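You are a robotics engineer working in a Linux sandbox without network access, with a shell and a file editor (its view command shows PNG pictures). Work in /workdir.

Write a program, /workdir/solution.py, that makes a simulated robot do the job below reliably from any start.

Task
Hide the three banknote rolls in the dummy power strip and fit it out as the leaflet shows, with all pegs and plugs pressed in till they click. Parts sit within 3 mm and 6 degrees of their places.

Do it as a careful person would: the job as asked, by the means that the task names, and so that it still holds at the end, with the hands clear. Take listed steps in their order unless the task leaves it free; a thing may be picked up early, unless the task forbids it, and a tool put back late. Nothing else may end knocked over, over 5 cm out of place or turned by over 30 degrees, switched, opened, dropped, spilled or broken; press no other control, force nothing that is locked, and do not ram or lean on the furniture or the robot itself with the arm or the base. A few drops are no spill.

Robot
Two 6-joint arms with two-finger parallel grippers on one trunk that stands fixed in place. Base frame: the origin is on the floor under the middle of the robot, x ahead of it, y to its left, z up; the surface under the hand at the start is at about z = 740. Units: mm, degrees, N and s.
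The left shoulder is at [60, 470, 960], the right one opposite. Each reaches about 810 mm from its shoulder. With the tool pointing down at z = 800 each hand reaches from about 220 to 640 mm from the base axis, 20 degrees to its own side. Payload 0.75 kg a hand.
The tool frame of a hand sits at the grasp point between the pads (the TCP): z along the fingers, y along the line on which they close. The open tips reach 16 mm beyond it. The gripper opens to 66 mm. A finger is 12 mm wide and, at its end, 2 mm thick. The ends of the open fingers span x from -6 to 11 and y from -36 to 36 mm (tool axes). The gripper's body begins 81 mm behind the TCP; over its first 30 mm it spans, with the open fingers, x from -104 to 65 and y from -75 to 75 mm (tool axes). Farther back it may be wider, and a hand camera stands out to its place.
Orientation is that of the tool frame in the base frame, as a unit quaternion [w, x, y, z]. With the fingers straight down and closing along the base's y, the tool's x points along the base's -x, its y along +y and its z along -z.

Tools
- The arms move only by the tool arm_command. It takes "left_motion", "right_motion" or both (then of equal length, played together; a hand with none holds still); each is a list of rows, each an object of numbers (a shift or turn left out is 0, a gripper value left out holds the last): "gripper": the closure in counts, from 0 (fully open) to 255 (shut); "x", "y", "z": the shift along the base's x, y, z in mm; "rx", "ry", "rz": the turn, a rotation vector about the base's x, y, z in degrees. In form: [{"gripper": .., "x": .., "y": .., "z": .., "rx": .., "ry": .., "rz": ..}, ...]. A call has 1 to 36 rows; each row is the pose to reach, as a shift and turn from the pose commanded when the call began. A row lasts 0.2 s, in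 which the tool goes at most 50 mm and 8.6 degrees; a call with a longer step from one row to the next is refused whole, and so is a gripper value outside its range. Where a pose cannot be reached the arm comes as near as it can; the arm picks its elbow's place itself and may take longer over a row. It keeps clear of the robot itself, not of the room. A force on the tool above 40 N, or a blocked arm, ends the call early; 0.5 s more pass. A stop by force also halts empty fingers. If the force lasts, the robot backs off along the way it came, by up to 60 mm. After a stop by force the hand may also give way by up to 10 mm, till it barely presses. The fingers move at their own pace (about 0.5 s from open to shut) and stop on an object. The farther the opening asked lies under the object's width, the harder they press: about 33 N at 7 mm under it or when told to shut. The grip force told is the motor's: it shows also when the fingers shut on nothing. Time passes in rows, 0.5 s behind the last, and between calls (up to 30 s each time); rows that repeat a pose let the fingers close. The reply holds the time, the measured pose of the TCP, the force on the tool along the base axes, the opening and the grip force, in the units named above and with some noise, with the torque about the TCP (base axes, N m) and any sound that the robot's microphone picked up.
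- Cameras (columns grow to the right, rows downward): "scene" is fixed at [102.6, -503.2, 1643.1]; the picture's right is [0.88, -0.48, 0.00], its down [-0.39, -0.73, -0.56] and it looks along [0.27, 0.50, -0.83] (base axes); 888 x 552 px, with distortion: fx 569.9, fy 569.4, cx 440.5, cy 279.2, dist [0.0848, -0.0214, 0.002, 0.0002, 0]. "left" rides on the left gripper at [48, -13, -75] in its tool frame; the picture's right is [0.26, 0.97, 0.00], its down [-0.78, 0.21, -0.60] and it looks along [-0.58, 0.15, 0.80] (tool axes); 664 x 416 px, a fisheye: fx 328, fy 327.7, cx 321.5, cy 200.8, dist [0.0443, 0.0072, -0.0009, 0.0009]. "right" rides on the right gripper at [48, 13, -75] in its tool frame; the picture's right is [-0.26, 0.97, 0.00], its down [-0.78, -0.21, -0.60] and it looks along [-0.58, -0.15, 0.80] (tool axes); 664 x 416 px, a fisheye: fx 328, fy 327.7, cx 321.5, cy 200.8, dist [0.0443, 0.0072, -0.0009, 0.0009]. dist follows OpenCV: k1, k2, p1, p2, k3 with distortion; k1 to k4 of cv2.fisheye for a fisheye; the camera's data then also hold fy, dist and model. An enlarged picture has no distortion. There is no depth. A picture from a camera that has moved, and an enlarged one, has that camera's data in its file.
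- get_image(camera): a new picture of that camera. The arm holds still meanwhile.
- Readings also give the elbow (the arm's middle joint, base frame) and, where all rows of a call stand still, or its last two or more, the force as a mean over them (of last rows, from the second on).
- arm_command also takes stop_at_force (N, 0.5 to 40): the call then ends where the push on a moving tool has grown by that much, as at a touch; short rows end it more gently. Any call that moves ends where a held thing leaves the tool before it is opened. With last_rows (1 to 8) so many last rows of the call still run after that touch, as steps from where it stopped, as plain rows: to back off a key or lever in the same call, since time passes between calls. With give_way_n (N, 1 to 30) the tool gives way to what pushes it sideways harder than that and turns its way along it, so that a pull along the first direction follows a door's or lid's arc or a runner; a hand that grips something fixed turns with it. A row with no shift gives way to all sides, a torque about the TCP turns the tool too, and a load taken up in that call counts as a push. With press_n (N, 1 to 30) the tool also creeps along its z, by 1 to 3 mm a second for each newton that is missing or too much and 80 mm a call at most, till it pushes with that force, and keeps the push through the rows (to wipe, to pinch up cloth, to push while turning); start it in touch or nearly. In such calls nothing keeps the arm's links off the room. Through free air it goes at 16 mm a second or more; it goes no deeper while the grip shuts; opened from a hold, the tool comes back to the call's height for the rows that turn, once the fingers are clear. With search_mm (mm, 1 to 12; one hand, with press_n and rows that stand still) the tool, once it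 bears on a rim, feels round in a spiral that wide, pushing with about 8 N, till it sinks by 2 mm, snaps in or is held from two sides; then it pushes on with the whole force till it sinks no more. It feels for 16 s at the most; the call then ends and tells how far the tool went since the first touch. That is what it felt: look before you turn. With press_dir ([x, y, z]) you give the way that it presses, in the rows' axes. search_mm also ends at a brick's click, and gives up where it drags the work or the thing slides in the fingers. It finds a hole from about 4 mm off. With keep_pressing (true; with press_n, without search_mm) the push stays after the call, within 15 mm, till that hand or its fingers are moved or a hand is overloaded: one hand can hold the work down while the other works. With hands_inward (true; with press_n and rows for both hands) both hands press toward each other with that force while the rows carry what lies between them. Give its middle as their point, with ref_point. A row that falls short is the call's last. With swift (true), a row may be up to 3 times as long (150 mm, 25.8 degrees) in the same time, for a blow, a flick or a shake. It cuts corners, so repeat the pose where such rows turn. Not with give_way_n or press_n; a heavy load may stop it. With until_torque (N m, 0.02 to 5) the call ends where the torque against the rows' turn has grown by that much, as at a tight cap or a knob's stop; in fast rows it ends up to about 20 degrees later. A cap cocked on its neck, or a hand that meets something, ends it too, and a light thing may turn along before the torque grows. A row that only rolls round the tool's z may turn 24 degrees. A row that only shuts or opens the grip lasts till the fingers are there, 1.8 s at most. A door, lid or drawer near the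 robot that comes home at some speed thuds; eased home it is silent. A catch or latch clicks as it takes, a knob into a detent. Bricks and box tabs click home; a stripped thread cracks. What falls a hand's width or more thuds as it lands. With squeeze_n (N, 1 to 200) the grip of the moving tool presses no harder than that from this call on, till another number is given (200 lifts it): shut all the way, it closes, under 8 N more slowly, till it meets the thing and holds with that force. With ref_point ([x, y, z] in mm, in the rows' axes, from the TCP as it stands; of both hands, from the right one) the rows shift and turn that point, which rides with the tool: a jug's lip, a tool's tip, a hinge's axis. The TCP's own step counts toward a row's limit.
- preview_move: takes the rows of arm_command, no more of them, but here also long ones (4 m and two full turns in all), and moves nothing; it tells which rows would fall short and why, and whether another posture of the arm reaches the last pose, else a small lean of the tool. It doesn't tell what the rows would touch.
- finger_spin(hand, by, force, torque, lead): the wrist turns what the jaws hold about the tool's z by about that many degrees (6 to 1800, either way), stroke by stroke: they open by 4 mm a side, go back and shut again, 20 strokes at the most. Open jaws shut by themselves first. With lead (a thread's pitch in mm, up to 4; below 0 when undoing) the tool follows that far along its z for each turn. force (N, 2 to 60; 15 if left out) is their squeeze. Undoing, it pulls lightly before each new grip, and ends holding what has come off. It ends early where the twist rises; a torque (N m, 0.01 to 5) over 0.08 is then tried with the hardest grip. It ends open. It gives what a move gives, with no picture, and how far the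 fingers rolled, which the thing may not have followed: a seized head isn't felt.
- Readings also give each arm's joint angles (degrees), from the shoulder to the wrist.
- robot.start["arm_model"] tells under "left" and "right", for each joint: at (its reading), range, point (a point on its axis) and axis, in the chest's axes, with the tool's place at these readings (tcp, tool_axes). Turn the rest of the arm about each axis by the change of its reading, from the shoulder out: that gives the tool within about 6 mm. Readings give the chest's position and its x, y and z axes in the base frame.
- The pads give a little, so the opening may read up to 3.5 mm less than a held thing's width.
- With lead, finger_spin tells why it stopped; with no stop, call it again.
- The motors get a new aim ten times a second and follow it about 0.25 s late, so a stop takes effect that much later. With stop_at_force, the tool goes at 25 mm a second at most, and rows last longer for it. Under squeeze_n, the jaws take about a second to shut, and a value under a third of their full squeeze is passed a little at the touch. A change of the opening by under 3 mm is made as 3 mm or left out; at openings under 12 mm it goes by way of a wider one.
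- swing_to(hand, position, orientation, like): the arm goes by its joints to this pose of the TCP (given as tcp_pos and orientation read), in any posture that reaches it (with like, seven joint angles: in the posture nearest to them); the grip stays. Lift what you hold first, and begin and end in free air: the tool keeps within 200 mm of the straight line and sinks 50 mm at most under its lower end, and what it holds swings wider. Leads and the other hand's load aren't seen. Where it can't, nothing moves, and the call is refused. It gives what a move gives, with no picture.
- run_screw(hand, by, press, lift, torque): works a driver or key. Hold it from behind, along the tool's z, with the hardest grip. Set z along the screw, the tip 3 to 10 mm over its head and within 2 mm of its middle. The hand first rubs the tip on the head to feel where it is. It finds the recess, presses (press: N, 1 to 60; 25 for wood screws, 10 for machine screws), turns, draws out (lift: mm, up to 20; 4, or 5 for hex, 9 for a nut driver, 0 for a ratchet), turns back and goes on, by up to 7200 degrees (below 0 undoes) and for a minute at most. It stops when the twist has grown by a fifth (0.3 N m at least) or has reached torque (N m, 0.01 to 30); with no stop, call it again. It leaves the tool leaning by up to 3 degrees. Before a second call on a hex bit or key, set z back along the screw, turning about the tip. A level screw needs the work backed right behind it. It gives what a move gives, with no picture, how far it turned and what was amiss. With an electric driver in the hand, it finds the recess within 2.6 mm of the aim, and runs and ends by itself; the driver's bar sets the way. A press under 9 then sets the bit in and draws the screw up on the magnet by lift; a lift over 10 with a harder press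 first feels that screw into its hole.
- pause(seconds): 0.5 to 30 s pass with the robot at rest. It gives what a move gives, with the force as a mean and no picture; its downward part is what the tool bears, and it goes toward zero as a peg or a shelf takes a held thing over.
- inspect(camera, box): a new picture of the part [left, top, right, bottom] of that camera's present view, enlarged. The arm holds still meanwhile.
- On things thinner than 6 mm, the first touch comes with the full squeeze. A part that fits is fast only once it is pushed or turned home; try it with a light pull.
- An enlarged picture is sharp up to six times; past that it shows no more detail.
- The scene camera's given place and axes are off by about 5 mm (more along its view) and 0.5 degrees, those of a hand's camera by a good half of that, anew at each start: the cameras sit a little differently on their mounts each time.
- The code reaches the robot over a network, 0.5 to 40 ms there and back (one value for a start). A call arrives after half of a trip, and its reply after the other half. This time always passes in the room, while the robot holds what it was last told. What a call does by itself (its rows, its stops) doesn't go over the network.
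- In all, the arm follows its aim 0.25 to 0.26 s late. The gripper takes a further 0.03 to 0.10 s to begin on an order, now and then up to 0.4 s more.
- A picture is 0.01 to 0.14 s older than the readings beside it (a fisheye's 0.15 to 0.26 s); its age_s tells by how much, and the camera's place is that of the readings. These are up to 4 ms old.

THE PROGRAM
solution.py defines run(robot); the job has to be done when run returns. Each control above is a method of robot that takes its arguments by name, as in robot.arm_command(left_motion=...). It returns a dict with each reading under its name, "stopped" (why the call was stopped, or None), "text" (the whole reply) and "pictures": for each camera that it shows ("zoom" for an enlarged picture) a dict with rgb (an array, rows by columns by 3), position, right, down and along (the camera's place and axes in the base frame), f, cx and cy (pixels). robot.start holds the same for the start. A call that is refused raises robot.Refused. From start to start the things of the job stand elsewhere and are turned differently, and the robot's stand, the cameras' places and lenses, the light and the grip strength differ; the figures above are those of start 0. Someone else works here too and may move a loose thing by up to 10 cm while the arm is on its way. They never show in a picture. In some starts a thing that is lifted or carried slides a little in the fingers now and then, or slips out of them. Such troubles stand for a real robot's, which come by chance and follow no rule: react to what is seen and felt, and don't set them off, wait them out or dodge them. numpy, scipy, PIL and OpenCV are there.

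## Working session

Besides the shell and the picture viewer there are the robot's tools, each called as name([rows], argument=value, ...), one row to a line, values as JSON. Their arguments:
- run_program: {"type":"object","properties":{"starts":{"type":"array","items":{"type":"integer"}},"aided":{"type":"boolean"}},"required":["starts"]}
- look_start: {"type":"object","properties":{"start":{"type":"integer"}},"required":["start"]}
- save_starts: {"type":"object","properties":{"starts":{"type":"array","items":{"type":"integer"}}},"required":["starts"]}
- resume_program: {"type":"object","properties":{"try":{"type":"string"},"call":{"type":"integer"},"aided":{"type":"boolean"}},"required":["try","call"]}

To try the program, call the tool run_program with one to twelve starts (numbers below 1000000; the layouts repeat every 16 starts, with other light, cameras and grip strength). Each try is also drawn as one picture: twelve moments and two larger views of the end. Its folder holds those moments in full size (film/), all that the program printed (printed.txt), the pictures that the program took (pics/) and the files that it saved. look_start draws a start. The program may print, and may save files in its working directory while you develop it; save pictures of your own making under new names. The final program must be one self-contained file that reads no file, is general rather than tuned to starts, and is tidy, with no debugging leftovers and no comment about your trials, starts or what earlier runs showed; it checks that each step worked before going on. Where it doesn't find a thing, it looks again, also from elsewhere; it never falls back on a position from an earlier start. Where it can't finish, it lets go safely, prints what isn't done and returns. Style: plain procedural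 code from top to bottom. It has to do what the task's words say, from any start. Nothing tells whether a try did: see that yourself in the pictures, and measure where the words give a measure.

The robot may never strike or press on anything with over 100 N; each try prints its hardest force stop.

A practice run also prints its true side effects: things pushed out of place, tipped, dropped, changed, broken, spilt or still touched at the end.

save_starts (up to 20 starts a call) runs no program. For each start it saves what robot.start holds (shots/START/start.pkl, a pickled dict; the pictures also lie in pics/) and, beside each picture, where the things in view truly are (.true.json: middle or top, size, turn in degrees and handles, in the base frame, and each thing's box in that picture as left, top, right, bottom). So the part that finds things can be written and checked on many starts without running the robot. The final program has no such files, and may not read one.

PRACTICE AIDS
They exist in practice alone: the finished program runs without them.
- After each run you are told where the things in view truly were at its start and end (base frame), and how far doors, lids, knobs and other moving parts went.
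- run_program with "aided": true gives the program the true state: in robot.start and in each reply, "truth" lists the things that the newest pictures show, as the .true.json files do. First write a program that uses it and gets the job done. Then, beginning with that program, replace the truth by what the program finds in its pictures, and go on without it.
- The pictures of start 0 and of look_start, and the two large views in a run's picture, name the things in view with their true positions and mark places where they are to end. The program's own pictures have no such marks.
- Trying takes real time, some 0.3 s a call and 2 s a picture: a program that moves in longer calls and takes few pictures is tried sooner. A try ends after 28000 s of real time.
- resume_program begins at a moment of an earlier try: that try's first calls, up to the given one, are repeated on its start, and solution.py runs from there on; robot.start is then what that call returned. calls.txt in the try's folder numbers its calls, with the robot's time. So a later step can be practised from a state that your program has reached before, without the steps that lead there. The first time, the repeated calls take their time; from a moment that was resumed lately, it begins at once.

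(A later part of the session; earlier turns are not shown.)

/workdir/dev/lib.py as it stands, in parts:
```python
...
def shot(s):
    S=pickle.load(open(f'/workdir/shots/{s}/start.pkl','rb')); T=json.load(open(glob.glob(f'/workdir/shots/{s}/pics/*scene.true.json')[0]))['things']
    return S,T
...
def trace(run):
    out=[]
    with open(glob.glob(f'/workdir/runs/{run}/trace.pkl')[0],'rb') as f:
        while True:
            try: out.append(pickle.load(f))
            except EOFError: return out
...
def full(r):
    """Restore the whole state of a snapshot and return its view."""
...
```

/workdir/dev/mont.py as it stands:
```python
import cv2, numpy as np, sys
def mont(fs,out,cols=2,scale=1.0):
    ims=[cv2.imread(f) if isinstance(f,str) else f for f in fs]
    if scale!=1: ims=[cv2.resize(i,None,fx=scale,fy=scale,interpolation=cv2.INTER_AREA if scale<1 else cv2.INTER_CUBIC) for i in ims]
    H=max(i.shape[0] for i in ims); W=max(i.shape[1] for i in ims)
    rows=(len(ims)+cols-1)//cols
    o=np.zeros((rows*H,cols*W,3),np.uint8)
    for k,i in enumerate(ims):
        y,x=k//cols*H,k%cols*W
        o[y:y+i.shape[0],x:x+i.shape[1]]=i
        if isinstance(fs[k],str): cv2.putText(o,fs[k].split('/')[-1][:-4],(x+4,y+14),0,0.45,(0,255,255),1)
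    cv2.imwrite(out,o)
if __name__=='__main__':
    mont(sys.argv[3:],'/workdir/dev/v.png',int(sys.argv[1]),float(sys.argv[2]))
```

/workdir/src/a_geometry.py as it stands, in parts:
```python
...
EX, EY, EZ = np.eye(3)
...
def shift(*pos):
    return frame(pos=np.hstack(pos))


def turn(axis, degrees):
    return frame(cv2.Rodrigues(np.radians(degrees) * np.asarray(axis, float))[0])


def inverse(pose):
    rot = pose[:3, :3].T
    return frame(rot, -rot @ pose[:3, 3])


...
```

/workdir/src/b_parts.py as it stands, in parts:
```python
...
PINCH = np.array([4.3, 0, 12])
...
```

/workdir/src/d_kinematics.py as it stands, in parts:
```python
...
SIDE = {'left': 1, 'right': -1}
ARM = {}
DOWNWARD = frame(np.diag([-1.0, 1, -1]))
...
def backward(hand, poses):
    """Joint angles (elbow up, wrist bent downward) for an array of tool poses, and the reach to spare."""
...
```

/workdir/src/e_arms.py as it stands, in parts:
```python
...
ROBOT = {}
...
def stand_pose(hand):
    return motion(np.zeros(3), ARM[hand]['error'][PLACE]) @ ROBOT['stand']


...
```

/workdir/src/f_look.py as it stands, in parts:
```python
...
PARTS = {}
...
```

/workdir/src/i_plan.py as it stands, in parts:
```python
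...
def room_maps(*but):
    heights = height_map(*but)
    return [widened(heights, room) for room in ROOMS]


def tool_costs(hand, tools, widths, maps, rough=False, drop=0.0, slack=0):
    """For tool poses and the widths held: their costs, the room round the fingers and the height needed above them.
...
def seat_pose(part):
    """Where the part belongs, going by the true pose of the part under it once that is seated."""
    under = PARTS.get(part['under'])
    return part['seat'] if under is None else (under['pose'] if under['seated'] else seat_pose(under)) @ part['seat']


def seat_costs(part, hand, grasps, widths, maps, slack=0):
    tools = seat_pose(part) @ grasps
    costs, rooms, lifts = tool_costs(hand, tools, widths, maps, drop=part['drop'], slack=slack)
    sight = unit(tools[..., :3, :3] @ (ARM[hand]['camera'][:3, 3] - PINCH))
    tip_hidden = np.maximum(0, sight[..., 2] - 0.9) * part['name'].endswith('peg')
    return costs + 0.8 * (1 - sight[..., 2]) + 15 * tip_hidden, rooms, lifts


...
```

```bash
cd /workdir; cat src/k_job.py; cat dev/tap.py dev/e9.py
```

```text
# ---------------------------------------------------------------- the job

STEPS = (('roll 1', 'roll 2', 'roll 3'), ('deck',), ('switch', 'red socket', 'yellow socket', 'green socket', 'blue socket'),
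         ('frame',), ('left peg', 'right peg'), ('charger', 'adaptor', 'night light', 'repeller'), ('stick',))
PATIENCE = 3000


def off_seat(part):
    """The step from the part's seat to its pose, in the nearest of its look-alike turns."""
    twins = list(part['twins']) + [turn(EX, 180) @ twin for twin in part['twins'] if part['name'].startswith('roll')]
    return min((step_between(seat_pose(part), part['pose'] @ twin) for twin in twins), key=lambda step: length(step[3:]))


def in_mouth(part):
    """Whether the part stands in its seat, if not yet all the way down."""
    off = off_seat(part)
    return length(off[:2]) < 6 and off[2] < part['depth'] - 2 and length(off[3:]) < 25


def judge_seat(part):
    """Mark the part as seated if it is seen down in its seat and has been pressed home where it needs that."""
    off = off_seat(part)
    say('   off seat', off, part['pressed'])
    home = part['clicked'] and off[2] < 4 or part['pressed'] >= 3 and off[2] < 1.5
    if length(off[:2]) < 3.5 and length(off[3:]) < 12 and (home if part['clicks'] else off[2] < 2.2 and length(off[3:5]) < 4):
        part['pose'] = part['last'] = nudged(seat_pose(part), np.clip(off, -0.6, 0.6) * (1, 1, 0, 0, 0, 1) * bool(part['sites']))
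        part.update(seated=True, doubt=spread(0.5, 0.5, 0.2, 0.2, 0.2, 0.8 if part['sites'] else 0.15))


def give_up_hold(part):
    """Lower the hands that still grip the part until it bears on something, and open them."""
    hands = holders(part)
    for hand in hands:
        for _ in range(3 * (ARM[hand]['width'] > 2.5)):
            height = tool_pose(hand)[2, 3]
            command({hand: [forward(hand, ARM[hand]['aim'])] * 24}, press_n=2, press_dir=[0, 0, -1])
            if tool_pose(hand)[2, 3] > height - 50:
                break
    part['pose'] = tool_pose(hands[0]) @ ARM[hands[0]]['grip']
    for hand in hands:
        ARM[hand]['load'] = None
    set_width(hands, 66)
    lose(part)


def back_off():
    """After a setback, take stock of what the hands hold and lift them clear."""
    call('arm_command', **{hand + '_motion': [{}] * 4 for hand in HANDS})
    for hand in HANDS:
        if ARM[hand]['load'] is not None and ARM[hand]['width'] < 2.5:
            give_up_hold(ARM[hand]['load'])
    low = [hand for hand in HANDS if tool_pose(hand)[2, 3] < 150]
    if low:
        straight({hand: drawn_back(tool_pose(hand), 30) for hand in low}, pace=0.5)


def attempt(label, action, *arguments):
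    """Carry out the action; after a setback, report it and back off. Returns the action's result, or None."""
    try:
        return action(*arguments)
    except Setback as setback:
        say('   SETBACK', setback)
        print('%s: %s' % (label, setback))
        ROBOT['setbacks'] += 1
    for _ in range(3):
        try:
            return back_off()
        except Setback as setback:
            say('   SETBACK in back off', setback)
            print('backing off: %s' % setback)
    return None


def make_room(part):
    """Move away a loose part that keeps the hands from this one, if there is such a part."""
    near = [other for other in placed_parts(part) if other['sites'] and not other['seated'] and distance(other['pose'], part['pose'])[0] < 160]
    for other in sorted(near, key=lambda other: distance(other['pose'], part['pose'])[0]):
        pose, other['pose'] = other['pose'], None
        helps = choose_grasp(part) is not None
        other['pose'] = pose
        if helps and choose_grasp(other) is not None:
            work_on(other, False)
            return


def advance(part, due):
    """One round of work on the part: find it, then take it and put it down or press it home. Returns whether that is all."""
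    if not holders(part):
        if not locate(part):
            raise Setback('it is not to be seen')
        if due:
            judge_seat(part)
        if part['seated']:
            return True
        if part['clicks'] and due and in_mouth(part):
            watch(part, [press_home(part)])
            judge_seat(part)
            return part['seated']
        plan = choose_grasp(part) if part['sites'] else choose_ends(part)
        if plan is None:
            if due and part['sites']:
                make_room(part)
            raise Setback('there is no way to take it')
        say('   plan', plan['cost'], plan['room'], plan['width'], [(h, (part['pose'] @ g)[:3, 2]) for h, g in plan['grasps'].items()], part['pose'][:3, 3])
        take(part, plan)
    hands = holders(part)
    if put(part, due):
        watch(part, hands)
        judge_seat(part)
    return part['seated'] or not due


def set_down(part):
    """Empty the hands that hold the part."""
    for action, arguments in [(put, (part, False))] * 3 + [(give_up_hold, (part,))]:
        if holders(part):
            attempt(part['name'], action, *arguments)


def work_on(part, due=True):
    """Bring the part to its seat, or only to a better place if it is not due yet. The hands end empty."""
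    checkpoint(part['name'])
    for k in range(9):
        say(part['name'], k, ROBOT['clock'])
        setbacks = ROBOT['setbacks']
        if ROBOT['clock'] > PATIENCE or attempt(part['name'], advance, part, due):
            break
        part['setbacks'] += ROBOT['setbacks'] > setbacks
        if k % 3 == 2:
            set_down(part)
            if part['pose'] is None:
                break
    set_down(part)


def clear_the_way():
    """Move the pegs and plugs that would be out of the hands' reach once the strip is built up."""
    built = [PARTS[name] for step in STEPS[1:5] for name in step]
    for part in (PARTS[name] for step in STEPS[4:6] for name in step):
        if cost_after(part, [other for other in built if other is not part]) >= 100 > cost_after(part, []):
            work_on(part, False)


def inspect_step(parts):
    """Look along the strip once more, and unmark the parts that are not in their seats any longer."""
    views = [look_from(*viewpoint(hand, np.array([0, SIDE[hand] * 70, 50.0]), 150)[1:]) for hand in HANDS]
    for part in (part for part in parts if part['seated']):
        _, seen, quality = rating(part, part['pose'], views, screens_for(part))
        say('   check', part['name'], seen, quality)
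        if quality < 0.6 and seen > 0.15:
            part.update(seated=False, doubt=LEANING)


def build():
    """Take the leaflet's steps in their order. A step that has not worked is taken up again after a new survey."""
    failures = 0
    attempt('survey', survey)
    for step in STEPS:
        parts = [PARTS[name] for name in step]
        if step == ('deck',):
            clear_the_way()
        while not all(part['seated'] for part in parts):
            for part in best_order(parts):
                if not part['seated']:
                    work_on(part)
            attempt('check', inspect_step, parts)
            if not all(part['seated'] for part in parts):
                failures += 1
                if failures > 6 or ROBOT['clock'] > PATIENCE:
                    return
                attempt('survey', survey)


def begin(robot):
    """Learn the arms and their cameras, and find the board. Returns whether it is found."""
    ROBOT.update(api=robot, clicks=0, setbacks=0)
    PARTS.update(new_parts())
    learn_arms(robot.start)
    find_board(robot.start['pictures']['scene'])
    for hand in HANDS:
        first = new_view(robot.start['pictures'][hand])
        follow({hand: [HOME]})
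        calibrate_camera(hand, [first, hand_view(hand)])
    if not any(find_board(call('get_image', camera='scene')['pictures']['scene']) for _ in range(3)):
        return False
    for hand in HANDS:
        look_from(*viewpoint(hand, np.array([-30, SIDE[hand] * 110, 15.0]), 150)[1:])
    return True


def run(robot):
    if attempt('start', begin, robot):
        build()
    else:
        print('The power strip was not found.')
    for hand in HANDS:
        attempt('parking', park, hand)
    undone = [name for name, part in PARTS.items() if not part['seated']]
    print('Not done: %s.' % ', '.join(undone) if undone else 'The rolls are hidden and the power strip is fitted out.')


import pickle, copy, glob, os
OUT = open('log.txt', 'w')
CALLS = [0]


class Counted:
    def __init__(self, robot):
        self.robot, self.start, self.Refused = robot, robot.start, robot.Refused

    def __getattr__(self, name):
        def call(**kw):
            CALLS[0] += 1
            reply = getattr(self.robot, name)(**kw)
            if name != 'get_image':
                extra = [l for l in reply['text'].split('\n') if any(w in l.lower() for w in ('sound', 'click', 'thud', 'short', 'heard', 'press', 'search', 'gave', 'sank'))]
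                if extra or reply['stopped']: say('      #%d' % CALLS[0], name, reply['stopped'], extra)
            elif 'truth' in reply:
                TRUTH[:] = [reply['truth']]
            return reply
        return call


TRUTH = []


def say(*a):
    with np.printoptions(suppress=True, precision=2, linewidth=250):
        print(*[str(round(float(x), 2) if isinstance(x, (float, np.floating)) else x).replace('array', '').replace('\n', '') for x in a], file=OUT, flush=True)


def packed(view):
    d = {k: v for k, v in view.items() if k not in ('rgb', 'distances', 'screens', 'gains', 'shown')}
    d['png'] = cv2.imencode('.png', view['rgb'].astype(np.uint8))[1]
    return d


def state():
    arms = {h: {k: (v['name'] if k == 'load' and v is not None else copy.deepcopy(v)) for k, v in ARM[h].items()} for h in HANDS}
    parts = {n: {k: copy.deepcopy(p.get(k)) for k in ('pose', 'doubt', 'seated', 'last', 'setbacks', 'pressed', 'clicked')} for n, p in PARTS.items()}
    return dict(arms=arms, parts=parts, robot={k: copy.deepcopy(ROBOT[k]) for k in ROBOT if k not in ('api', 'heights')}, call=CALLS[0])


def snapshot(tag, view=None, **more):
    with open('trace.pkl', 'ab') as f:
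        pickle.dump(dict(state(), tag=tag, view=None if view is None else packed(view), truth=TRUTH[0] if TRUTH else None, **more), f)


def checkpoint(tag):
    reply = ROBOT['api'].pause(seconds=0.5); take_readings(reply)
    say('=== #%d' % CALLS[0], tag, 'clock', ROBOT['clock'], 'cpu', time.process_time())
    key = '_'.join('%d' % round(x / 2) for h in HANDS for x in reply[h + '_tcp_pos'])
    os.makedirs('states', exist_ok=True)
    pickle.dump(dict(state(), where=np.r_[reply['left_tcp_pos'], reply['right_tcp_pos']]), open('states/%d.pkl' % CALLS[0], 'wb'))


def restore(robot):
    S = robot.start; where = np.r_[S['left_tcp_pos'], S['right_tcp_pos']]
    k = os.getcwd().split('start')[-1].split('_')[0]
    found = [pickle.load(open(f, 'rb')) for f in glob.glob('/workdir/runs/*_start%s*/states/*.pkl' % k)]
    st = min(found, key=lambda s: length(s['where'] - where) + abs(s['robot']['clock'] - S['clock']))
    say('restored', st['call'], length(st['where'] - where), st['robot']['clock'] - S['clock'])
    PARTS.update(new_parts()); ROBOT.update(dict(clicks=0), **st['robot'], api=robot); CALLS[0] = st['call']
    for n, p in st['parts'].items(): PARTS[n].update({k: v for k, v in p.items() if v is not None or k != 'clicked'})
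    for h, a in st['arms'].items(): ARM[h] = dict(a, load=PARTS.get(a['load']))


_look_from = look_from
NOW = ['']


def look_from(hand, pose):
    view = _look_from(hand, pose)
    snapshot('at', view, hand=hand, name='at ' + NOW[0])
    return view


_run = run


def run(robot):
    robot = Counted(robot)
    if LAST == 'resume':
        restore(robot)
        ROBOT.setdefault('setbacks', 0)
        globals()['begin'] = lambda robot: True
        globals()['survey'], keep = (lambda: globals().update(survey=keep)), survey
    _run(robot)
    say('UNDONE', [n for n, p in PARTS.items() if not p['seated']], 'setbacks', ROBOT['setbacks'])
    checkpoint('end')
```

```bash
cd /workdir; cat src/h_find.py
```

```text
# ---------------------------------------------------------------- finding the parts

FLAT = spread(2.5, 2.5, 0.4, 0.7, 0.7, 6)
LEANING = spread(3, 3, 4, 7, 7, 6)
BOARD_TINT = {}
TABLE_TOP = grid(np.arange(-290, 330, 4), np.arange(-560, 620, 4), [0])


def colour_gains(view):
    """For each pixel of the picture at half size and each colour, from -1 (surely not it) to 1 (surely it)."""
    if 'gains' not in view:
        logs = np.log(cv2.resize(view['rgb'], None, fx=0.5, fy=0.5, interpolation=cv2.INTER_AREA) + 10)
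        faces = visible_faces(view, [BOARD], screens_for()[1:])
        faces = faces[faces[:, 6] == COLOURS.index('board')]
        if len(faces) > 12 or view['camera'] not in BOARD_TINT:
            BOARD_TINT[view['camera']] = np.median(sample(logs, project(view, faces[:, :3]) / 2), 0)
        red, green, blue = np.moveaxis(logs - BOARD_TINT[view['camera']], -1, 0)
        features = red - green, blue - green, (red + green + blue) / 3
        fits = np.array([-4 * np.log1p(sum(((f - m) / s) ** 2 for f, m, s in zip(features, tint, tint[3:])) / 6)
                         - float(np.log(np.prod(tint[3:]))) for tint in TINTS.values()])
        view['gains'] = np.tanh((fits - fits.max(0) + 2) / 1.5)
    return view['gains']


def agreement(view, bodies, screens, blur, moves=np.zeros((1, 2))):
    """How well the bodies' colours and edges agree with the picture, for each move (pixels) of them.

    Returns the mean for the colours, the area seen, the mean for the edges and the length seen.
    """
    faces, edges, gains = visible_faces(view, bodies, screens), visible_edges(view, bodies, screens), colour_gains(view)
    pixels, across = edge_pixels(view, edges)
    colour = gains[(faces[:, 6].astype(int),) + cells(gains[0], (project(view, faces[:, :3]) + moves[:, None]) / 2 - 0.25)]
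    area, outline = faces[:, 7].sum() + 1e-6, edges[:, 6].sum() + 1e-6
    return colour @ faces[:, 7] / area, area, on_edges(view, pixels + moves[:, None], across, blur) @ edges[:, 6] / outline, outline


def merit(colour, area, edge, outline):
    return colour * area + 12 * (edge - 0.4) * outline


def screens_before(view, point, radius, screens):
    """The solids that reach into the line of sight to the ball round the point, as one body, and the view without its own."""
    colour_gains(view)
    edge_distances(view)
    corners, planes = solids_of(screens + view['screens'])
    eye, centres = view['pose'][:3, 3], corners.mean(1)
    share = np.clip((centres - eye) @ (point - eye) / length(point - eye) ** 2, 0, 1)
    near = length(eye + share[:, None] * (point - eye) - centres) < radius + length(corners - centres[:, None]).max(1)
    return [({'corners': corners[near], 'planes': planes[near]}, frame())], dict(view, screens=[])


def level(pose):
    """The pose laid flat at the height of the board."""
    return shift(pose[:2, 3], 0) @ turn(EZ, np.degrees(np.arctan2(pose[1, 0], pose[0, 0])))


def ground(points):
    """The height of the board or the table under the points."""
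    return np.where((np.abs(points[..., 0] + 75) < 159) & (np.abs(points[..., 1]) < 419), 0.0, TABLE)


def shows(view, points):
    """Which points are in the picture, near enough and not behind the robot or the leaflet."""
    eye = view['pose'][:3, 3]
    shown = in_picture(view, points) & (length(points - eye) < 420)
    shown[shown] = ~hidden(points[shown], eye, view['screens'] + [(LEAFLET, ROBOT['leaflet'])])
    return shown


def views_of(part, point, views):
    """The few views that show the place best."""
    around = point + 0.7 * part['radius'] * grid((-1, 0, 1), (-1, 0, 1), [0])
    worths = np.array([shows(view, around).mean() ** 2 * pixels_per_mm(view, point) for view in views])
    return [views[k] for k in np.argsort(-worths)[:3] if worths[k] > 0.25 * worths.max()]


def likely_spots(part, colour, views, raised_up):
    """Places on the ground, or on top of other things, where a colour of the part shows that nothing known explains."""
    heights, floor = height_map(part)[map_cells(TABLE_TOP)], ground(TABLE_TOP)
    spots = TABLE_TOP + np.outer(heights if raised_up else floor, EZ)
    middles = spots + apply(part['rests'][0], part['middle'])
    alike = [body(other) for other in placed_parts(part) if colour in other['shape']['faces'][:, 6] or other['name'] == 'deck']
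    alike += [(BASE, frame())] * (COLOURS[colour] in ('white', 'black'))
    total, count = np.zeros((2, len(spots)), np.float32)
    for view in views:
        gains, eye = colour_gains(view), view['pose'][:3, 3]
        shown = np.nonzero(view['shown'])[0]
        pixels = cells(gains[0], project(view, middles[shown]) / 2)
        gain = gains[colour][pixels].clip(0)
        if COLOURS[colour] == 'white':
            gain *= np.where(floor[shown] < 0, 0.6, 1) * (1.3 - 0.5 * gains[COLOURS.index('grey')][pixels].clip(0))
        some = middles[shown[gain > 0]]
        gain[gain > 0] *= ~hidden(some + 60 * unit(some - eye), eye, alike + view['screens'] + [(LEAFLET, ROBOT['leaflet'])])
        total[shown] += gain
        count[shown] += 1
    gain = (total / (count + 0.3)).reshape(len(set(TABLE_TOP[:, 0])), -1)
    size = np.sqrt(np.sum(part['shape']['faces'][part['shape']['faces'][:, 6] == colour, 7])) / 28
    blobs = cv2.GaussianBlur(gain, (0, 0), size) - 0.8 * cv2.GaussianBlur(gain, (0, 0), 3 * size)
    peaks = ((blobs == cv2.dilate(blobs, np.ones((9, 9)))) & (blobs > 0.05)).ravel()
    peaks &= (heights < 65) & ((heights > floor + 1) == raised_up) & (spots[:, 0] > ROBOT['stand'][0, 3] + 200)
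    return list(zip(blobs.ravel()[peaks], spots[peaks]))


def rough_poses(part, view, spot, screens, count):
    """The resting poses near the spot that agree best with the view."""
    middle = spot + apply(part['rests'][0], part['middle'])
    offsets = grid(*[np.arange(-15, 16, 3)] * 2, [0])
    moves = project(view, middle + offsets) - project(view, middle)
    screens, view = screens_before(view, middle, part['radius'], screens)
    found = []
    for k, rest in enumerate(part['rests']):
        folds = len(part['twins']) if abs(rest[2, 2]) > 0.999 else 1
        for yaw in np.arange(0, 360 / folds, 15):
            pose = shift(spot) @ turn(EZ, yaw) @ rest
            merits = merit(*agreement(view, [(part['shape'], pose)], screens, 2 * pixels_per_mm(view, middle), moves))
            found.append((merits.max() * (1 - 0.1 * (k > 0)), shift(offsets[np.argmax(merits)]) @ pose))
    return [pose for _, pose in sorted(found, key=lambda pair: -pair[0])[:count]]


def rating(part, pose, views, screens):
    """The merit of the pose, how much of the part is in view and the quality (up to 1) of the match."""
    faces, moves = moved_samples(pose, part['shape']['faces']), grid(*[(0, -1.2, 1.2) if len(views) > 1 else (0,)] * 2)
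    sums, seen = np.zeros(4), 0
    for view in views:
        blur, eye = max(1.3, 0.8 * pixels_per_mm(view, pose[:3, 3])), view['pose'][:3, 3]
        colour, area, edge, outline = agreement(view, [(part['shape'], pose)], screens, blur, moves)
        sums += colour.max() * area, area, edge.max() * outline, outline
        sight = unit(eye - faces[:, :3])
        outer = ~hidden(faces[:, :3] + 1.5 * sight, eye, [(part['shape'], pose)])
        seen = max(seen, area / np.sum(faces[:, 7] * np.sum(sight * faces[:, 3:6], 1).clip(1e-3) * outer))
    colour, edge = sums[0] / sums[1], sums[2] / sums[3]
    return merit(colour, sums[1], edge, sums[3]), seen, 0.4 * colour + 0.6 * (edge - 0.3) / 0.55


def best_of(part, views, guesses, screens, doubts=(FLAT, LEANING)):
    """Fit each guess and keep the best, as a dict of its pose, doubt and rating."""
    results = []
    for doubt in doubts[:2 if part['sites'] else 1]:
        for guess in guesses:
            covariance = doubt + views[0]['doubt'] / len(views)
            step = fit(views, [(part['shape'], guess)], screens, guess[:3, 3], covariance)[0]
            worth, seen, quality = rating(part, nudged(guess, step), views, screens)
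            results.append({'merit': worth - 0.06 * abs(worth) * (doubt is LEANING), 'seen': seen, 'quality': quality,
                            'pose': nudged(guess, doubt @ np.linalg.solve(covariance, step)), 'guess': guess, 'doubt': doubt})
        results.sort(key=lambda result: -result['merit'])
        guesses = [result['guess'] for result in results[:3]]
    return results[0]


def certainty(result):
    return result['quality'] * min(1, result['seen'] / 0.5) if result else 0


def is_vacant(part, pose):
    """Whether no other part is known to lie there."""
    middle = apply(pose, part['middle'])
    return all(length(apply(other['pose'], other['middle']) - middle) > min(part['radius'], other['radius'], 25) * 0.85
               for other in placed_parts(part) if other['sites'] and part['sites'])


def search(part, views):
    """Look for the part in the views. Returns the best result, which may be a poor one, or None."""
    screens, results = screens_for(part), []
    homes = [pose for pose in [part['last']] + part['homes'] if pose is not None and is_vacant(part, pose)]
    for pose in homes:
        some = views_of(part, apply(pose, part['middle']), views)
        if some and (pose is part['last'] or rating(part, pose, some, screens)[2] > 0.1):
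            results.append(best_of(part, some, [pose], screens))
    some = [] if part['sites'] else views_of(part, homes[0][:3, 3], views)
    if some and not any(certainty(result) > 0.7 for result in results):
        guesses = [shift(offset) @ level(homes[0]) for offset in grid(range(-75, 76, 25), range(-100, 101, 25), [0])]
        rough = best_of(part, some[:1], guesses, screens, [spread(10, 10, 0.5, 0.3, 0.3, 3)])
        results.append(best_of(part, some, [rough['pose']], screens))
    for raised_up in (False, True) if part['sites'] else ():
        spots = [pair for colour in part['colours'] for pair in likely_spots(part, colour, views, raised_up)]
        for _, spot in sorted(spots, key=lambda pair: -pair[0])[:4]:
            some = views_of(part, spot + 10 * EZ, views)
            if some and not any(certainty(result) > 0.85 - 0.2 * raised_up for result in results):
                results.append(best_of(part, some, rough_poses(part, some[0], spot, screens, 6), screens))
    heights, middles = height_map(part), [apply(result['pose'], part['middle']) for result in results]
    return max((result for result, middle in zip(results, middles)
                if not part['sites'] or heights[map_cells(middle)] < middle[2] and is_vacant(part, result['pose'])),
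               key=certainty, default=None)


def adopt(part, result):
    """Take the result as the part's pose, in the one of its look-alike turns that is nearest to the last pose."""
    twins = list(part['twins']) + [turn(EX, 180) @ twin for twin in part['twins'] if part['name'].startswith('roll')]
    last = next(pose for pose in [part['last']] + part['homes'] + [frame()] if pose is not None)
    part['pose'] = part['last'] = max((result['pose'] @ twin for twin in twins), key=lambda pose: np.sum(pose[:3, :3] * last[:3, :3]))
    part['doubt'] = result['doubt']


def lose(part):
    part.update(last=part['last'] if part['pose'] is None else part['pose'], pose=None, seated=False)


def clear_for(hand, pose):
    """Park the other hand unless it is far from where this one goes."""
    there = tool_pose(other(hand))[:3, 3]
    if SIDE[hand] * (pose[1, 3] - there[1]) < 380 or SIDE[hand] * (tool_pose(hand)[1, 3] - there[1]) < 380:
        park(other(hand))


def look_from(hand, pose):
    clear_for(hand, pose)
    travel(hand, pose, width=66)
    view = look(hand)
    view['shown'] = shows(view, TABLE_TOP + 10 * EZ)
    return view


def look_round(wanted, views):
    """Add the view that shows the most of the wanted places which the views have not shown well yet."""
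    rows = len(set(TABLE_TOP[:, 0]))
    for view in views:
        wanted = wanted * (1 - 0.65 * cv2.erode(view['shown'].reshape(rows, -1).astype(np.uint8), np.ones((9, 9))).ravel())
    worth = np.zeros(MAP_SIZE, np.float32)
    worth[map_cells(TABLE_TOP)] = wanted * (height_map()[map_cells(TABLE_TOP)] < 65)
    worth = cv2.blur(worth, (6, 6))
    turns = np.array([turn(EZ, yaw) @ turn(EY, tilt) @ DOWNWARD for yaw in range(0, 360, 45) for tilt in (-30, -10, 10)])
    poses = np.concatenate([shift(place) @ turns for place in grid(range(-240, 161, 80), range(-440, 441, 80), [190])])
    poses = poses[headroom(widened(height_map(), 14), poses, gripper_points(66, True)) > 30]
    gains = []
    for hand in HANDS:
        cameras = poses @ ARM[hand]['camera']
        rays = ARM[hand]['rays'] @ np.swapaxes(cameras[:, :3, :3], 1, 2)
        ranges = cameras[:, 2:3, 3] / np.maximum(-rays[..., 2], 0.1)
        hits = cameras[:, None, :3, 3] + rays * ranges[..., None]
        gains.append(np.sum(worth[map_cells(hits)] * ranges * (ranges < 400), 1) / (1 + strain(hand, poses) / 2))
    k, best = np.unravel_index(np.argmax(gains), np.shape(gains))
    views.append(look_from(HANDS[k], poses[best]))


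def assign(parts, views, least):
    """Adopt the poses found for the parts, the surest first, so that no part is taken for another."""
    results = {part['name']: search(part, views) for part in parts if part['pose'] is None}
    while any(certainty(result) > least for result in results.values()):
        part = PARTS[max(results, key=lambda name: certainty(results[name]))]
        say('   found', part['name'], results[part['name']]['quality'], results[part['name']]['seen'], results[part['name']]['pose'][:3, 3])
        adopt(part, results.pop(part['name']))
        for name, result in results.items():
            if result and not is_vacant(PARTS[name], result['pose']):
                results[name] = search(PARTS[name], views)


def look_for(parts, views, rounds):
    """Look round, with so many views in each round, until all the parts are found; first where they were last."""
    wanted = np.where((np.abs(TABLE_TOP[:, 0] + 60) < 210) & (np.abs(TABLE_TOP[:, 1]) < 450), 1, 0.25)
    if len(parts) == 1 and parts[0]['last'] is not None:
        wanted = wanted + 12 * np.exp(-(length(TABLE_TOP[:, :2] - parts[0]['last'][:2, 3]) / 110) ** 2)
    for k, count in enumerate(rounds):
        for _ in range(count):
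            look_round(wanted, views)
        assign([part for part in parts if not part['sites']], views, 0.6)
        assign(parts, views, 0.65 if k + 1 < len(rounds) else 0.5)
        if all(part['pose'] is not None for part in parts):
            break


def survey():
    """Find all the parts that are neither seated nor held."""
    loose = [part for part in PARTS.values() if not part['seated'] and not holders(part)]
    for part in loose:
        lose(part)
    look_for(loose, [], (14, 4, 4))


def locate(part):
    """Make sure of the part's pose from close by, and look for it if it has gone. Returns whether it is found."""
    views = []
    for attempt in range(4):
        if part['pose'] is None:
            look_for([part], views, (2, 2, 4, 4, 4))
        if part['pose'] is None:
            return False
        middle, axis = apply(part['pose'], part['middle']), part['pose'][:3, 2]
        slant = 0.6 * axis * (1, 1, 0) + 0.3 * attempt * unit(RANDOM.normal(size=3)) * (1, 1, 0)
        cost, hand, pose = min((viewpoint(hand, middle, 75 if part['sites'] else 150, unit(EZ - slant)) for hand in HANDS),
                               key=lambda choice: choice[0])
        if cost == np.inf:
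            return True
        views.append(look_from(hand, pose))
        result = recognise(part, views[-1])
        say('   close', part['name'], result['quality'], result['seen'])
        if certainty(result) < 0.55:
            lose(part)
            result = search(part, views[-1:])
        if certainty(result) > 0.55:
            adopt(part, result)
            observe(part, views[-1])
            if length(apply(part['pose'], part['middle']) - middle) < 25:
                return True
    return part['pose'] is not None


def recognise(part, view):
    """The best of the part's supposed pose and of the other ways in which it may rest at that place."""
    screens, guesses = screens_for(part), [part['pose']]
    result = best_of(part, [view], guesses, screens)
    if not part['sites'] or in_mouth(part) and certainty(result) > 0.65:
        return result
    middle, lowest = apply(part['pose'], part['middle']), apply(part['pose'], part['points'])[:, 2].min()
    spot = np.r_[middle[:2], ground(middle) if lowest < 4 else lowest]
    return best_of(part, [view], guesses + rough_poses(part, view, spot, screens, 6), screens)
```

```bash
cd /workdir; cat dev/t.py; cat dev/lib.py; cat dev/plan.py; cat dev/f.sh; cat dev/att.sh; ls runs | tail -12
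```

```text
from lib import *
R=trace('027_start9'); r=[r for r in R if 'deck' in r.get('name','') or r['tag']=='at'][-40]
r=[r for r in R if r['parts']['deck']['pose'] is not None and r['parts']['roll 3']['seated'] and r['parts']['roll 1']['seated']][2]
full(r); part=PARTS['deck']; print(r['call'],part['pose'][:3,3], ROBOT['stand'][:3,3])
maps, height = room_maps(part), part['points'][:, 2].max() - 3.5
for hand in HANDS:
    side=SIDE[hand]; print(hand, ARM[hand]['error'][:6])
    for y in (108,135):
      for yaw in (90,-90):
        tries=np.array([shift(0, side * y, height) @ turn(EX, side * lean) @ turn(EZ, yaw) @ DOWNWARD @ shift(-PINCH) for lean in range(0,-51,-5)])
        print(y,yaw,'seat',seat_costs(part, hand, tries, np.array(58.0), maps)[0]); print('    strain',strain(hand,seat_pose(part)@tries)); print('    take',tool_costs(hand, part['pose'] @ tries, np.array(58.0), maps, slack=4)[0])
    print(backward(hand,inverse(stand_pose(hand))@seat_pose(part)@tries)[0][::3])
import pickle,sys,glob,json,time,os
sys.path.insert(0,'/workdir/dev')
for _f in sorted(glob.glob('/workdir/src/[a-y]_*.py')):
    exec(compile(open(_f).read(),_f,'exec'))
np.set_printoptions(suppress=True,precision=2,linewidth=200)
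def load(run):
    return pickle.load(open(f'/workdir/runs/{run}/log.pkl','rb'))
def draw(view,bodies,others=[],scale=1,box=None,gamma=1):
    im=(255*(view['rgb'][...,::-1]/255)**gamma).astype(np.uint8); o=np.zeros(2)
    if box is not None:
        box=[max(0,int(b)) for b in box]; im=im[box[1]:box[3],box[0]:box[2]]; o=np.array(box[:2])
    im=cv2.resize(im,None,fx=scale,fy=scale,interpolation=cv2.INTER_CUBIC)
    if bodies:
      e=visible_edges(view,bodies,others)
      for u,ol in zip((project(view,e[:,:3])-o+.5)*scale-.5,e[:,7]):
        cv2.circle(im,(int(u[0]*16),int(u[1]*16)),14,(255,0,255) if ol else (0,255,255),-1,cv2.LINE_AA,4)
    return im
def crop(view,bodies,point,mm,size=360,others=[],gamma=1):
    u=project(view,np.array(point,float)); r=max(8,int(mm*pixels_per_mm(view,np.array(point,float)))); H,W=view['rgb'].shape[:2]
    u=np.clip(u,0,[W-1,H-1])
    return draw(view,bodies,others,size/(2*r),[u[0]-r,u[1]-r,u[0]+r,u[1]+r],gamma)
def shot(s):
    S=pickle.load(open(f'/workdir/shots/{s}/start.pkl','rb')); T=json.load(open(glob.glob(f'/workdir/shots/{s}/pics/*scene.true.json')[0]))['things']
    return S,T
from mont import mont
def trace(run):
    out=[]
    with open(glob.glob(f'/workdir/runs/{run}/trace.pkl')[0],'rb') as f:
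        while True:
            try: out.append(pickle.load(f))
            except EOFError: return out
def unpack(r):
    for h in HANDS: ARM[h]=dict(r['arms'][h],load=None)
    ROBOT.update(r['robot']); ROBOT.pop('heights',None)
    v=dict(r['view']); v['rgb']=cv2.imdecode(v.pop('png'),1).astype(np.float32); v['screens']=robot_bodies(r.get('hand') or 'scene')
    return v
def full(r):
    """Restore the whole state of a snapshot and return its view."""
    if not PARTS: PARTS.update(new_parts())
    for n,p in r['parts'].items(): PARTS[n].update(p)
    for h in HANDS: ARM[h]=dict(r['arms'][h],load=PARTS.get(r['arms'][h]['load']))
    ROBOT.update(r['robot']); ROBOT.pop('heights',None)
    if r['view'] is None: return None
    v=dict(r['view']); v['rgb']=cv2.imdecode(v.pop('png'),1).astype(np.float32); v['screens']=robot_bodies(v['camera'])
    return v
def overlay(r,scale=1,box=None,gamma=.75):
    v=full(r); im=draw(v,screens_for(),[],scale,box,gamma)
    cv2.putText(im,'#%d %s %s %s'%(r['call'],r['tag'],r.get('name',''),v['camera']),(4,14),0,.5,(0,255,0),1); return im
from det import *
STEPS=['roll 1','roll 2','roll 3','deck','yellow socket','red socket','green socket','switch','blue socket','frame','left peg','right peg','adaptor','charger','night light','repeller','stick']
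FRESH=new_parts()
def load_layout(run):
    R=trace(run); unpack(R[-1]); PARTS.clear(); PARTS.update(FRESH); used=set()
    for n,p in PARTS.items():
        p.update(pose=None,seated=False)
        xs=[i for i,x in enumerate(Lb) if x['run']==run and x['name']==NAME.get(n) and i not in used]
        if xs: used.add(xs[0]); p['pose']=Lb[xs[0]]['pose']
        elif n in NAME: print('missing',n)
        else: p['pose']=p['homes'][0]
def desc(T): return '%.0f%s'%(np.degrees(np.arccos(-T[2,2])),'^' if T[2,0]>.1 else '_' if T[2,0]<-.1 else '')
def simulate(p,due=True):
    s=''
    for k in range(5):
        pl=choose_grasp(p)
        if pl is None:
            G,W,own=grasps_of(p); maps=room_maps(p)
            return s+' NOPLAN seat%s take%s'%([int(np.isfinite(seat_costs(p,h,G,W[:,None],maps)[0]).sum()) for h in HANDS],[int(np.isfinite(tool_costs(h,p['pose']@G,W[:,None],maps)[0]).sum()) for h in HANDS])
        if k==0: s='%.1f'%pl['cost']
        (h,g),=pl['grasps'].items(); s+=' %s%s/%d'%(h[0].upper(),desc(p['pose']@g),pl['room'])+('w%d'%pl['width'] if pl['width'] not in [round(x[2]) for x in p['sites']] or pl['width']<7 else ''); ARM[h].update(load=p,grip=inverse(g),width=pl['width']-1)
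        try: pc=choose_place(p,due)
        except Setback: return s+' NOPLACE'
        finally: ARM[h]['load']=None
        p['pose']=(seat_pose(p) if pc['seat'] else pc['pose'])@pc['twin']; s+='>%s/%d'%(desc(p['pose']@g),pc['room'])+('+%.0f'%pc['lift'] if pc['lift']>.5 else '')
        if pc['seat'] or not due: return s
    return s+' LOOP'
if __name__=='__main__':
  for run in [r for r in RUNS if len(sys.argv)<2 or r.split('start')[1] in sys.argv[1].split(',')]:
    load_layout(run); o=[]; t=time.time()
    def do(n,due=True):
        p=PARTS[n]
        if p['pose'] is not None and p['sites']:
            s=simulate(p,due)
            if len(sys.argv)>2 or not due or 'NO' in s or 'LOOP' in s or ('w' in s and 'w6' not in s) or s.count('>')>2 or '/0' in s: o.append(n.replace(' socket','').replace(' ','')[:6]+' '+s)
        if due: p['pose']=seat_pose(p); p['seated']=True
    for n in STEPS[:3]: do(n)
    for n in STEPS[10:16]:
        if cost_after(PARTS[n],[PARTS[m] for m in STEPS[3:12] if m!=n])>=100: o.append('EARLY'); do(n,False)
    do('deck')
    for grp in (['switch','red socket','yellow socket','green socket','blue socket'],['frame'],['left peg'],['right peg'],['charger','adaptor','night light','repeller'],['stick']):
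        g=best_order([PARTS[n] for n in grp]) if len(grp)>1 else [PARTS[grp[0]]]
        if len(g)>1: o.append(''.join(p['name'][0] for p in g))
        for p in g: do(p['name'])
    print(run[9:],(-ROBOT['stand'][:2,3]).round(-1),'%.0fs'%(time.time()-t),' | '.join(o),flush=True)
#!/bin/bash
# f.sh RUN FROMCALL TOCALL : sections whose checkpoint call is in range
awk -v a="$2" -v b="$3" '/^=== /{n=substr($2,2)+0} n>=a&&n<b' /workdir/runs/$1/log.txt | grep -v "  over\|  width \|   found${X:+\\|$X}" | sed 's/innov.*//; s/trim.*//; s/  */ /g' | cut -c1-${W:-150}
#!/bin/bash
cat /workdir/runs/$1_start*/log.txt | awk 'function fl(){if(k>=0)a[n]=a[n]" "k (bad?"!":""); k=-1; bad=0} BEGIN{k=-1} /^=== /{fl(); n=$3 substr($4,1,1)} /   place /{fl()} /   settle /{k=$2+1} /does not go/{bad=1} END{fl(); for(n in a) print n,a[n]}' | sort
025_start0
025_start1
026_start0
026_start1
027_start0
027_start1
027_start10
027_start2
027_start3
027_start4
027_start5
027_start9
```

```bash
cd /workdir/dev; export OMP_NUM_THREADS=1; python t.py
```

```text
159 [-93.1    0.1   -0.45] [-574.8  -104.12 -740.48]
left [ 0.15  3.62 -2.09 -0.06 -0.3  -0.13]
108 90 seat [0.45 0.33 0.28 0.27 0.29 0.32 0.38 0.45 0.54 0.64 1.02]
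    strain [0.37 0.27 0.23 0.21 0.2  0.2  0.21 0.21 0.23 0.24 0.26]
    take [0.14 0.14 0.16 0.19 0.22 0.27 0.32 0.38 0.7   inf  inf]
108 -90 seat [0.47 0.38 0.37 0.43 0.5  0.6  0.72 0.86 1.   1.16 1.34]
    strain [0.38 0.25 0.2  0.18 0.18 0.19 0.21 0.22 0.25 0.27 0.3 ]
    take [0.07 0.08 0.12 0.16 0.21 0.27 0.35 0.43 0.51 0.85 1.4 ]
135 90 seat [0.32 0.27 0.24 0.24 0.26 0.3  0.36 0.43 0.52 0.63 0.75]
    strain [0.23 0.2  0.19 0.18 0.18 0.18 0.19 0.2  0.21 0.23 0.25]
    take [0.13 0.14 0.16 0.18 0.22 0.26 0.32 0.38 0.44  inf  inf]
135 -90 seat [0.29 0.29 0.33 0.4  0.49 0.59 0.71 0.85 0.99 1.15 1.33]
    strain [0.2  0.17 0.16 0.16 0.17 0.18 0.19 0.21 0.24 0.26 0.29]
    take [0.07 0.09 0.12 0.16 0.22 0.28 0.35 0.43 0.51 0.6  0.69]
[[  25.13   56.43   49.73    0.07   74.13  -65.1 ]
 [  19.93   51.62   60.48   15.78   63.92  -76.72]
 [  14.73   50.34   67.26   34.22   59.44  -92.42]
 [  10.02   52.16   70.77   52.7    61.13 -108.62]]
right [-2.41  0.74 -1.99  0.32 -0.04 -0.42]
108 90 seat [inf inf inf inf inf inf inf inf inf inf inf]
    strain [inf inf inf inf inf inf inf inf inf inf inf]
    take [ inf  inf  inf 0.78 0.48 0.4  0.43 0.48 0.56 0.91 1.47]
108 -90 seat [inf inf inf inf inf inf inf inf inf inf inf]
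    strain [inf inf inf inf inf inf inf inf inf inf inf]
    take [ inf  inf  inf 0.67 0.48 0.44 0.47 0.51 0.82  inf  inf]
135 90 seat [inf inf inf inf inf inf inf inf inf inf inf]
    strain [inf inf inf inf inf inf inf inf inf inf inf]
    take [ inf  inf 0.52 0.33 0.3  0.32 0.37 0.44 0.53 0.63  inf]
135 -90 seat [inf inf inf inf inf inf inf inf inf inf inf]
    strain [inf inf inf inf inf inf inf inf inf inf inf]
    take [ inf 0.84 0.48 0.36 0.35 0.37 0.41 0.46 0.53  inf  inf]
[[ 39.82  75.96  11.23  -0.22  93.05 129.73]
 [ 36.06  76.52  11.23  11.93  83.67 125.56]
 [ 32.22  78.47  11.23  25.74  75.04 118.78]
 [ 28.66  69.45  36.13  46.09  59.04  99.34]]
```

```bash
cd /workdir/dev; export OMP_NUM_THREADS=1; cat > t.py <<'E'
from lib import *
S,_=shot(9); print(S['arm_model']['right']['range'])
R=trace('027_start9')
r=[r for r in R if r['parts']['deck']['pose'] is not None and r['parts']['roll 3']['seated'] and r['parts']['roll 1']['seated']][2]
full(r); print({k:ARM['right'][k] for k in ('upper','fore','tool','crook')})
for name in ('deck','frame'):
  part=PARTS[name]; print(name,r['call'],part['pose'][:3,3], ROBOT['stand'][:3,3])
  if name=='frame':
    for n in ['deck','switch','red socket','yellow socket','green socket','blue socket']: PARTS[n]['pose']=seat_pose(PARTS[n]); PARTS[n]['seated']=True
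  maps, height = room_maps(part), part['points'][:, 2].max() - 3.5
  for hand in ['right']:
    side=SIDE[hand]
    for y in (135,145,153):
      for yaw in (90,-90):
        tries=np.array([shift(0, side * y, height) @ turn(EX, side * lean) @ turn(EZ, yaw) @ DOWNWARD @ shift(-PINCH) for lean in range(-30,-66,-5)])
        print(y,yaw,'seat',seat_costs(part, hand, tries, np.array(58.0), maps)[0],'take',tool_costs(hand, part['pose'] @ tries, np.array(58.0), maps, slack=4)[0])
      q=backward(hand,inverse(stand_pose(hand))@seat_pose(part)@tries)[0]; print(q[:,1],q[:,2])
E
python t.py
```

```text
[[-175.0, 175.0], [-104.0, 70.0], [0.0, 0.0], [2.0, 178.0], [-175.0, 175.0], [-105.0, 126.0], [-175.0, 175.0]]
{'upper': np.float64(305.84505881246474), 'fore': np.float64(299.9609807958361), 'tool': np.float64(199.71935309328438), 'crook': np.float64(11.231103096283174)}
deck 159 [-93.1    0.1   -0.45] [-574.8  -104.12 -740.48]
135 90 seat [inf inf inf inf inf inf inf inf] take [0.37 0.44 0.53 0.63  inf  inf  inf  inf]
135 -90 seat [inf inf inf inf inf inf inf inf] take [0.41 0.46 0.53  inf  inf  inf  inf  inf]
[78.47 75.92 71.17 69.45 68.86 69.03 69.8  71.1 ] [11.23 18.3  30.14 36.13 40.11 42.78 44.42 45.17]
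145 90 seat [ inf  inf  inf 1.71 1.75 1.87  inf  inf] take [0.36 0.43 0.52 0.62  inf  inf  inf  inf]
145 -90 seat [ inf  inf  inf 1.14 1.41  inf  inf  inf] take [0.39 0.45 1.22  inf  inf  inf  inf  inf]
[78.46 71.28 68.71 67.57 67.27 67.62 68.52 69.89] [11.23 27.68 35.12 39.98 43.37 45.7  47.12 47.73]
153 90 seat [ inf  inf 1.62 1.59 1.92 2.06  inf  inf] take [0.35 0.43 0.51 0.62  inf  inf  inf  inf]
153 -90 seat [ inf  inf 1.08 1.29  inf  inf  inf  inf] take [0.38 0.44  inf  inf  inf  inf  inf  inf]
[73.3  69.   67.1  66.26 66.14 66.61 67.58 69.01] [21.63 32.29 38.4  42.66 45.71 47.81 49.09 49.61]
frame 159 [-185.24    0.24   -0.21] [-574.8  -104.12 -740.48]
135 90 seat [ inf  inf  inf  inf 1.83 1.91 2.06  inf] take [0.34  inf  inf  inf  inf  inf  inf  inf]
135 -90 seat [ inf  inf  inf  inf 1.23 1.29  inf  inf] take [inf inf inf inf inf inf inf inf]
[77.34 74.82 69.9  68.09 67.41 67.49 68.17 69.37] [11.23 18.23 30.38 36.54 40.67 43.51 45.34 46.28]
145 90 seat [ inf  inf  inf 1.66 1.7  1.82 1.98 2.18] take [0.35  inf  inf  inf  inf  inf  inf  inf]
145 -90 seat [ inf  inf 1.18 1.09 1.11 1.2   inf  inf] take [inf inf inf inf inf inf inf inf]
[77.33 70.15 67.46 66.22 65.84 66.1  66.91 68.19] [11.23 27.64 35.31 40.34 43.89 46.38 47.98 48.78]
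153 90 seat [ inf  inf 1.58 1.55 1.62 1.76 1.94 2.14] take [0.35  inf 2.15  inf  inf  inf  inf  inf]
153 -90 seat [ inf  inf 1.03 0.99 1.04 2.74  inf  inf] take [inf inf inf inf inf inf inf inf]
[72.41 67.86 65.85 64.91 64.71 65.1  65.99 67.32] [21.14 32.26 38.56 42.99 46.19 48.46 49.9  50.61]
```

```bash
cd /workdir; X="settle\|grip\|there\|miss\|widths" dev/f.sh 027_start4 240 700 | head -90
```

```text
=== #260 switch clock 498.3 cpu 62.81
switch 0 498.3
 close switch 0.97 1.0
 off seat [-149.08 128.14 -35.11 0.29 -0.44 60.65] 0
 plan 0.7 8 37 [('left', ([-0.16, -0.29, -0.94]))] [-149.08 236.14 0.19]
 place True 8 0.0 0.41
 off seat [ 0.8 0.64 0.94 1.17 -1.18 0.11] 0
=== #300 yellow socket clock 562.3 cpu 65.19
yellow socket 0 562.3
 close yellow socket 0.97 1.0
 off seat [ 80.61 320.83 -36.76 -2.6 -3.79 -25.73] 0
 plan 0.33 8 37 [('left', ([ 0.36, -0.2 , -0.91]))] [ 81.01 320.73 -1.48]
 place False 8 0.0 50.17
yellow socket 1 617.7
 close yellow socket 1.0 1.0
 off seat [-101.38 79.01 -35.22 -0.76 0.43 -29.03] 0
 plan 0.21 8 37 [('left', ([ 0.14, -0.1 , -0.99]))] [-100.99 78.91 0.05]
 place False 8 0.0 50.03
yellow socket 2 665.1
 close yellow socket 0.89 0.97
 off seat [-100.67 161.98 -34.5 2.6 0.88 -28.76] 0
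 plan 0.16 8 37 [('left', ([ 0.15, -0.04, -0.99]))] [-100.28 161.89 0.77]
 place False 8 0.0 50.04
yellow socket 3 710.5
 close yellow socket 1.06 0.98
 off seat [-101.13 160.79 -35.24 -0.12 0.11 -29.95] 0
 plan 0.14 8 37 [('left', ([-0., -0., -1.]))] [-100.73 160.7 0.04]
 place False 8 0.0 50.01
yellow socket 4 755.9
 close yellow socket 1.0 1.0
 off seat [-180.67 219.91 -35.28 -0.02 0.22 -29.9 ] 0
 plan 0.13 8 37 [('left', ([-0., -0., -1.]))] [-180.28 219.81 -0. ]
 place False 8 0.0 50.01
yellow socket 5 799.3
 close yellow socket 0.95 1.0
 off seat [-181.03 220.7 -35.3 0.11 0.36 -30.18] 0
 plan 0.13 8 37 [('left', ([-0.01, 0. , -1. ]))] [-180.63 220.6 -0.02]
 place False 8 0.0 50.01
yellow socket 6 840.2
 close yellow socket 0.96 1.0
 off seat [-181.04 221.01 -35.28 0.2 0.46 -30.61] 0
 plan 0.13 8 37 [('left', ([-0.01, 0. , -1. ]))] [-180.64 220.91 -0.01]
 place False 8 0.0 50.01
yellow socket 7 886.5
 close yellow socket 0.95 1.0
 off seat [-180.23 220.27 -35.44 0.13 0.48 -30.53] 0
 plan 0.13 8 37 [('left', ([-0.01, 0. , -1. ]))] [-179.84 220.17 -0.16]
 place False 8 0.0 50.01
yellow socket 8 931.1
 close yellow socket 1.01 1.0
 off seat [-180.37 220.13 -35.5 0.01 0.12 -30.04] 0
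 plan 0.13 8 37 [('left', ([-0., -0., -1.]))] [-179.98 220.04 -0.23]
 place False 8 0.0 50.01
=== #599 blue socket clock 971.6 cpu 86.67
blue socket 0 971.6
 close blue socket 0.91 1.0
 off seat [-19.28 521.61 -37.74 9.3 -2.21 -78.48] 0
 plan 3.24 8 37 [('left', ([ 0.2 , 0.11, -0.97]))] [-18.96 413.51 -2.32]
 place False 8 0.0 2.98
blue socket 1 1017.6
 close blue socket 0.95 1.0
 off seat [-98.72 188.83 -35.13 -0.14 -1.04 31.31] 0
 plan 1.37 8 37 [('right', ([ 0.51, 0.3 , -0.81]))] [-98.4 80.73 0.3 ]
 place True 8 0.0 0.46
 off seat [-0.79 -0.85 1.23 -2.6 2.18 0.29] 0
=== #672 red socket clock 1083.9 cpu 91.44
red socket 0 1083.9
 close red socket 1.0 1.0
 off seat [-104.88 352.43 -37.05 4.9 2.21 -21.03] 0
 plan 1.53 8 37 [('left', ([-0.49, 0.26, -0.83]))] [-103.86 406.18 -1.65]
 place True 4 0.0 0.93
 off seat [ 0.23 0.07 -0.06 0.98 0.32 -0.34] 0
```

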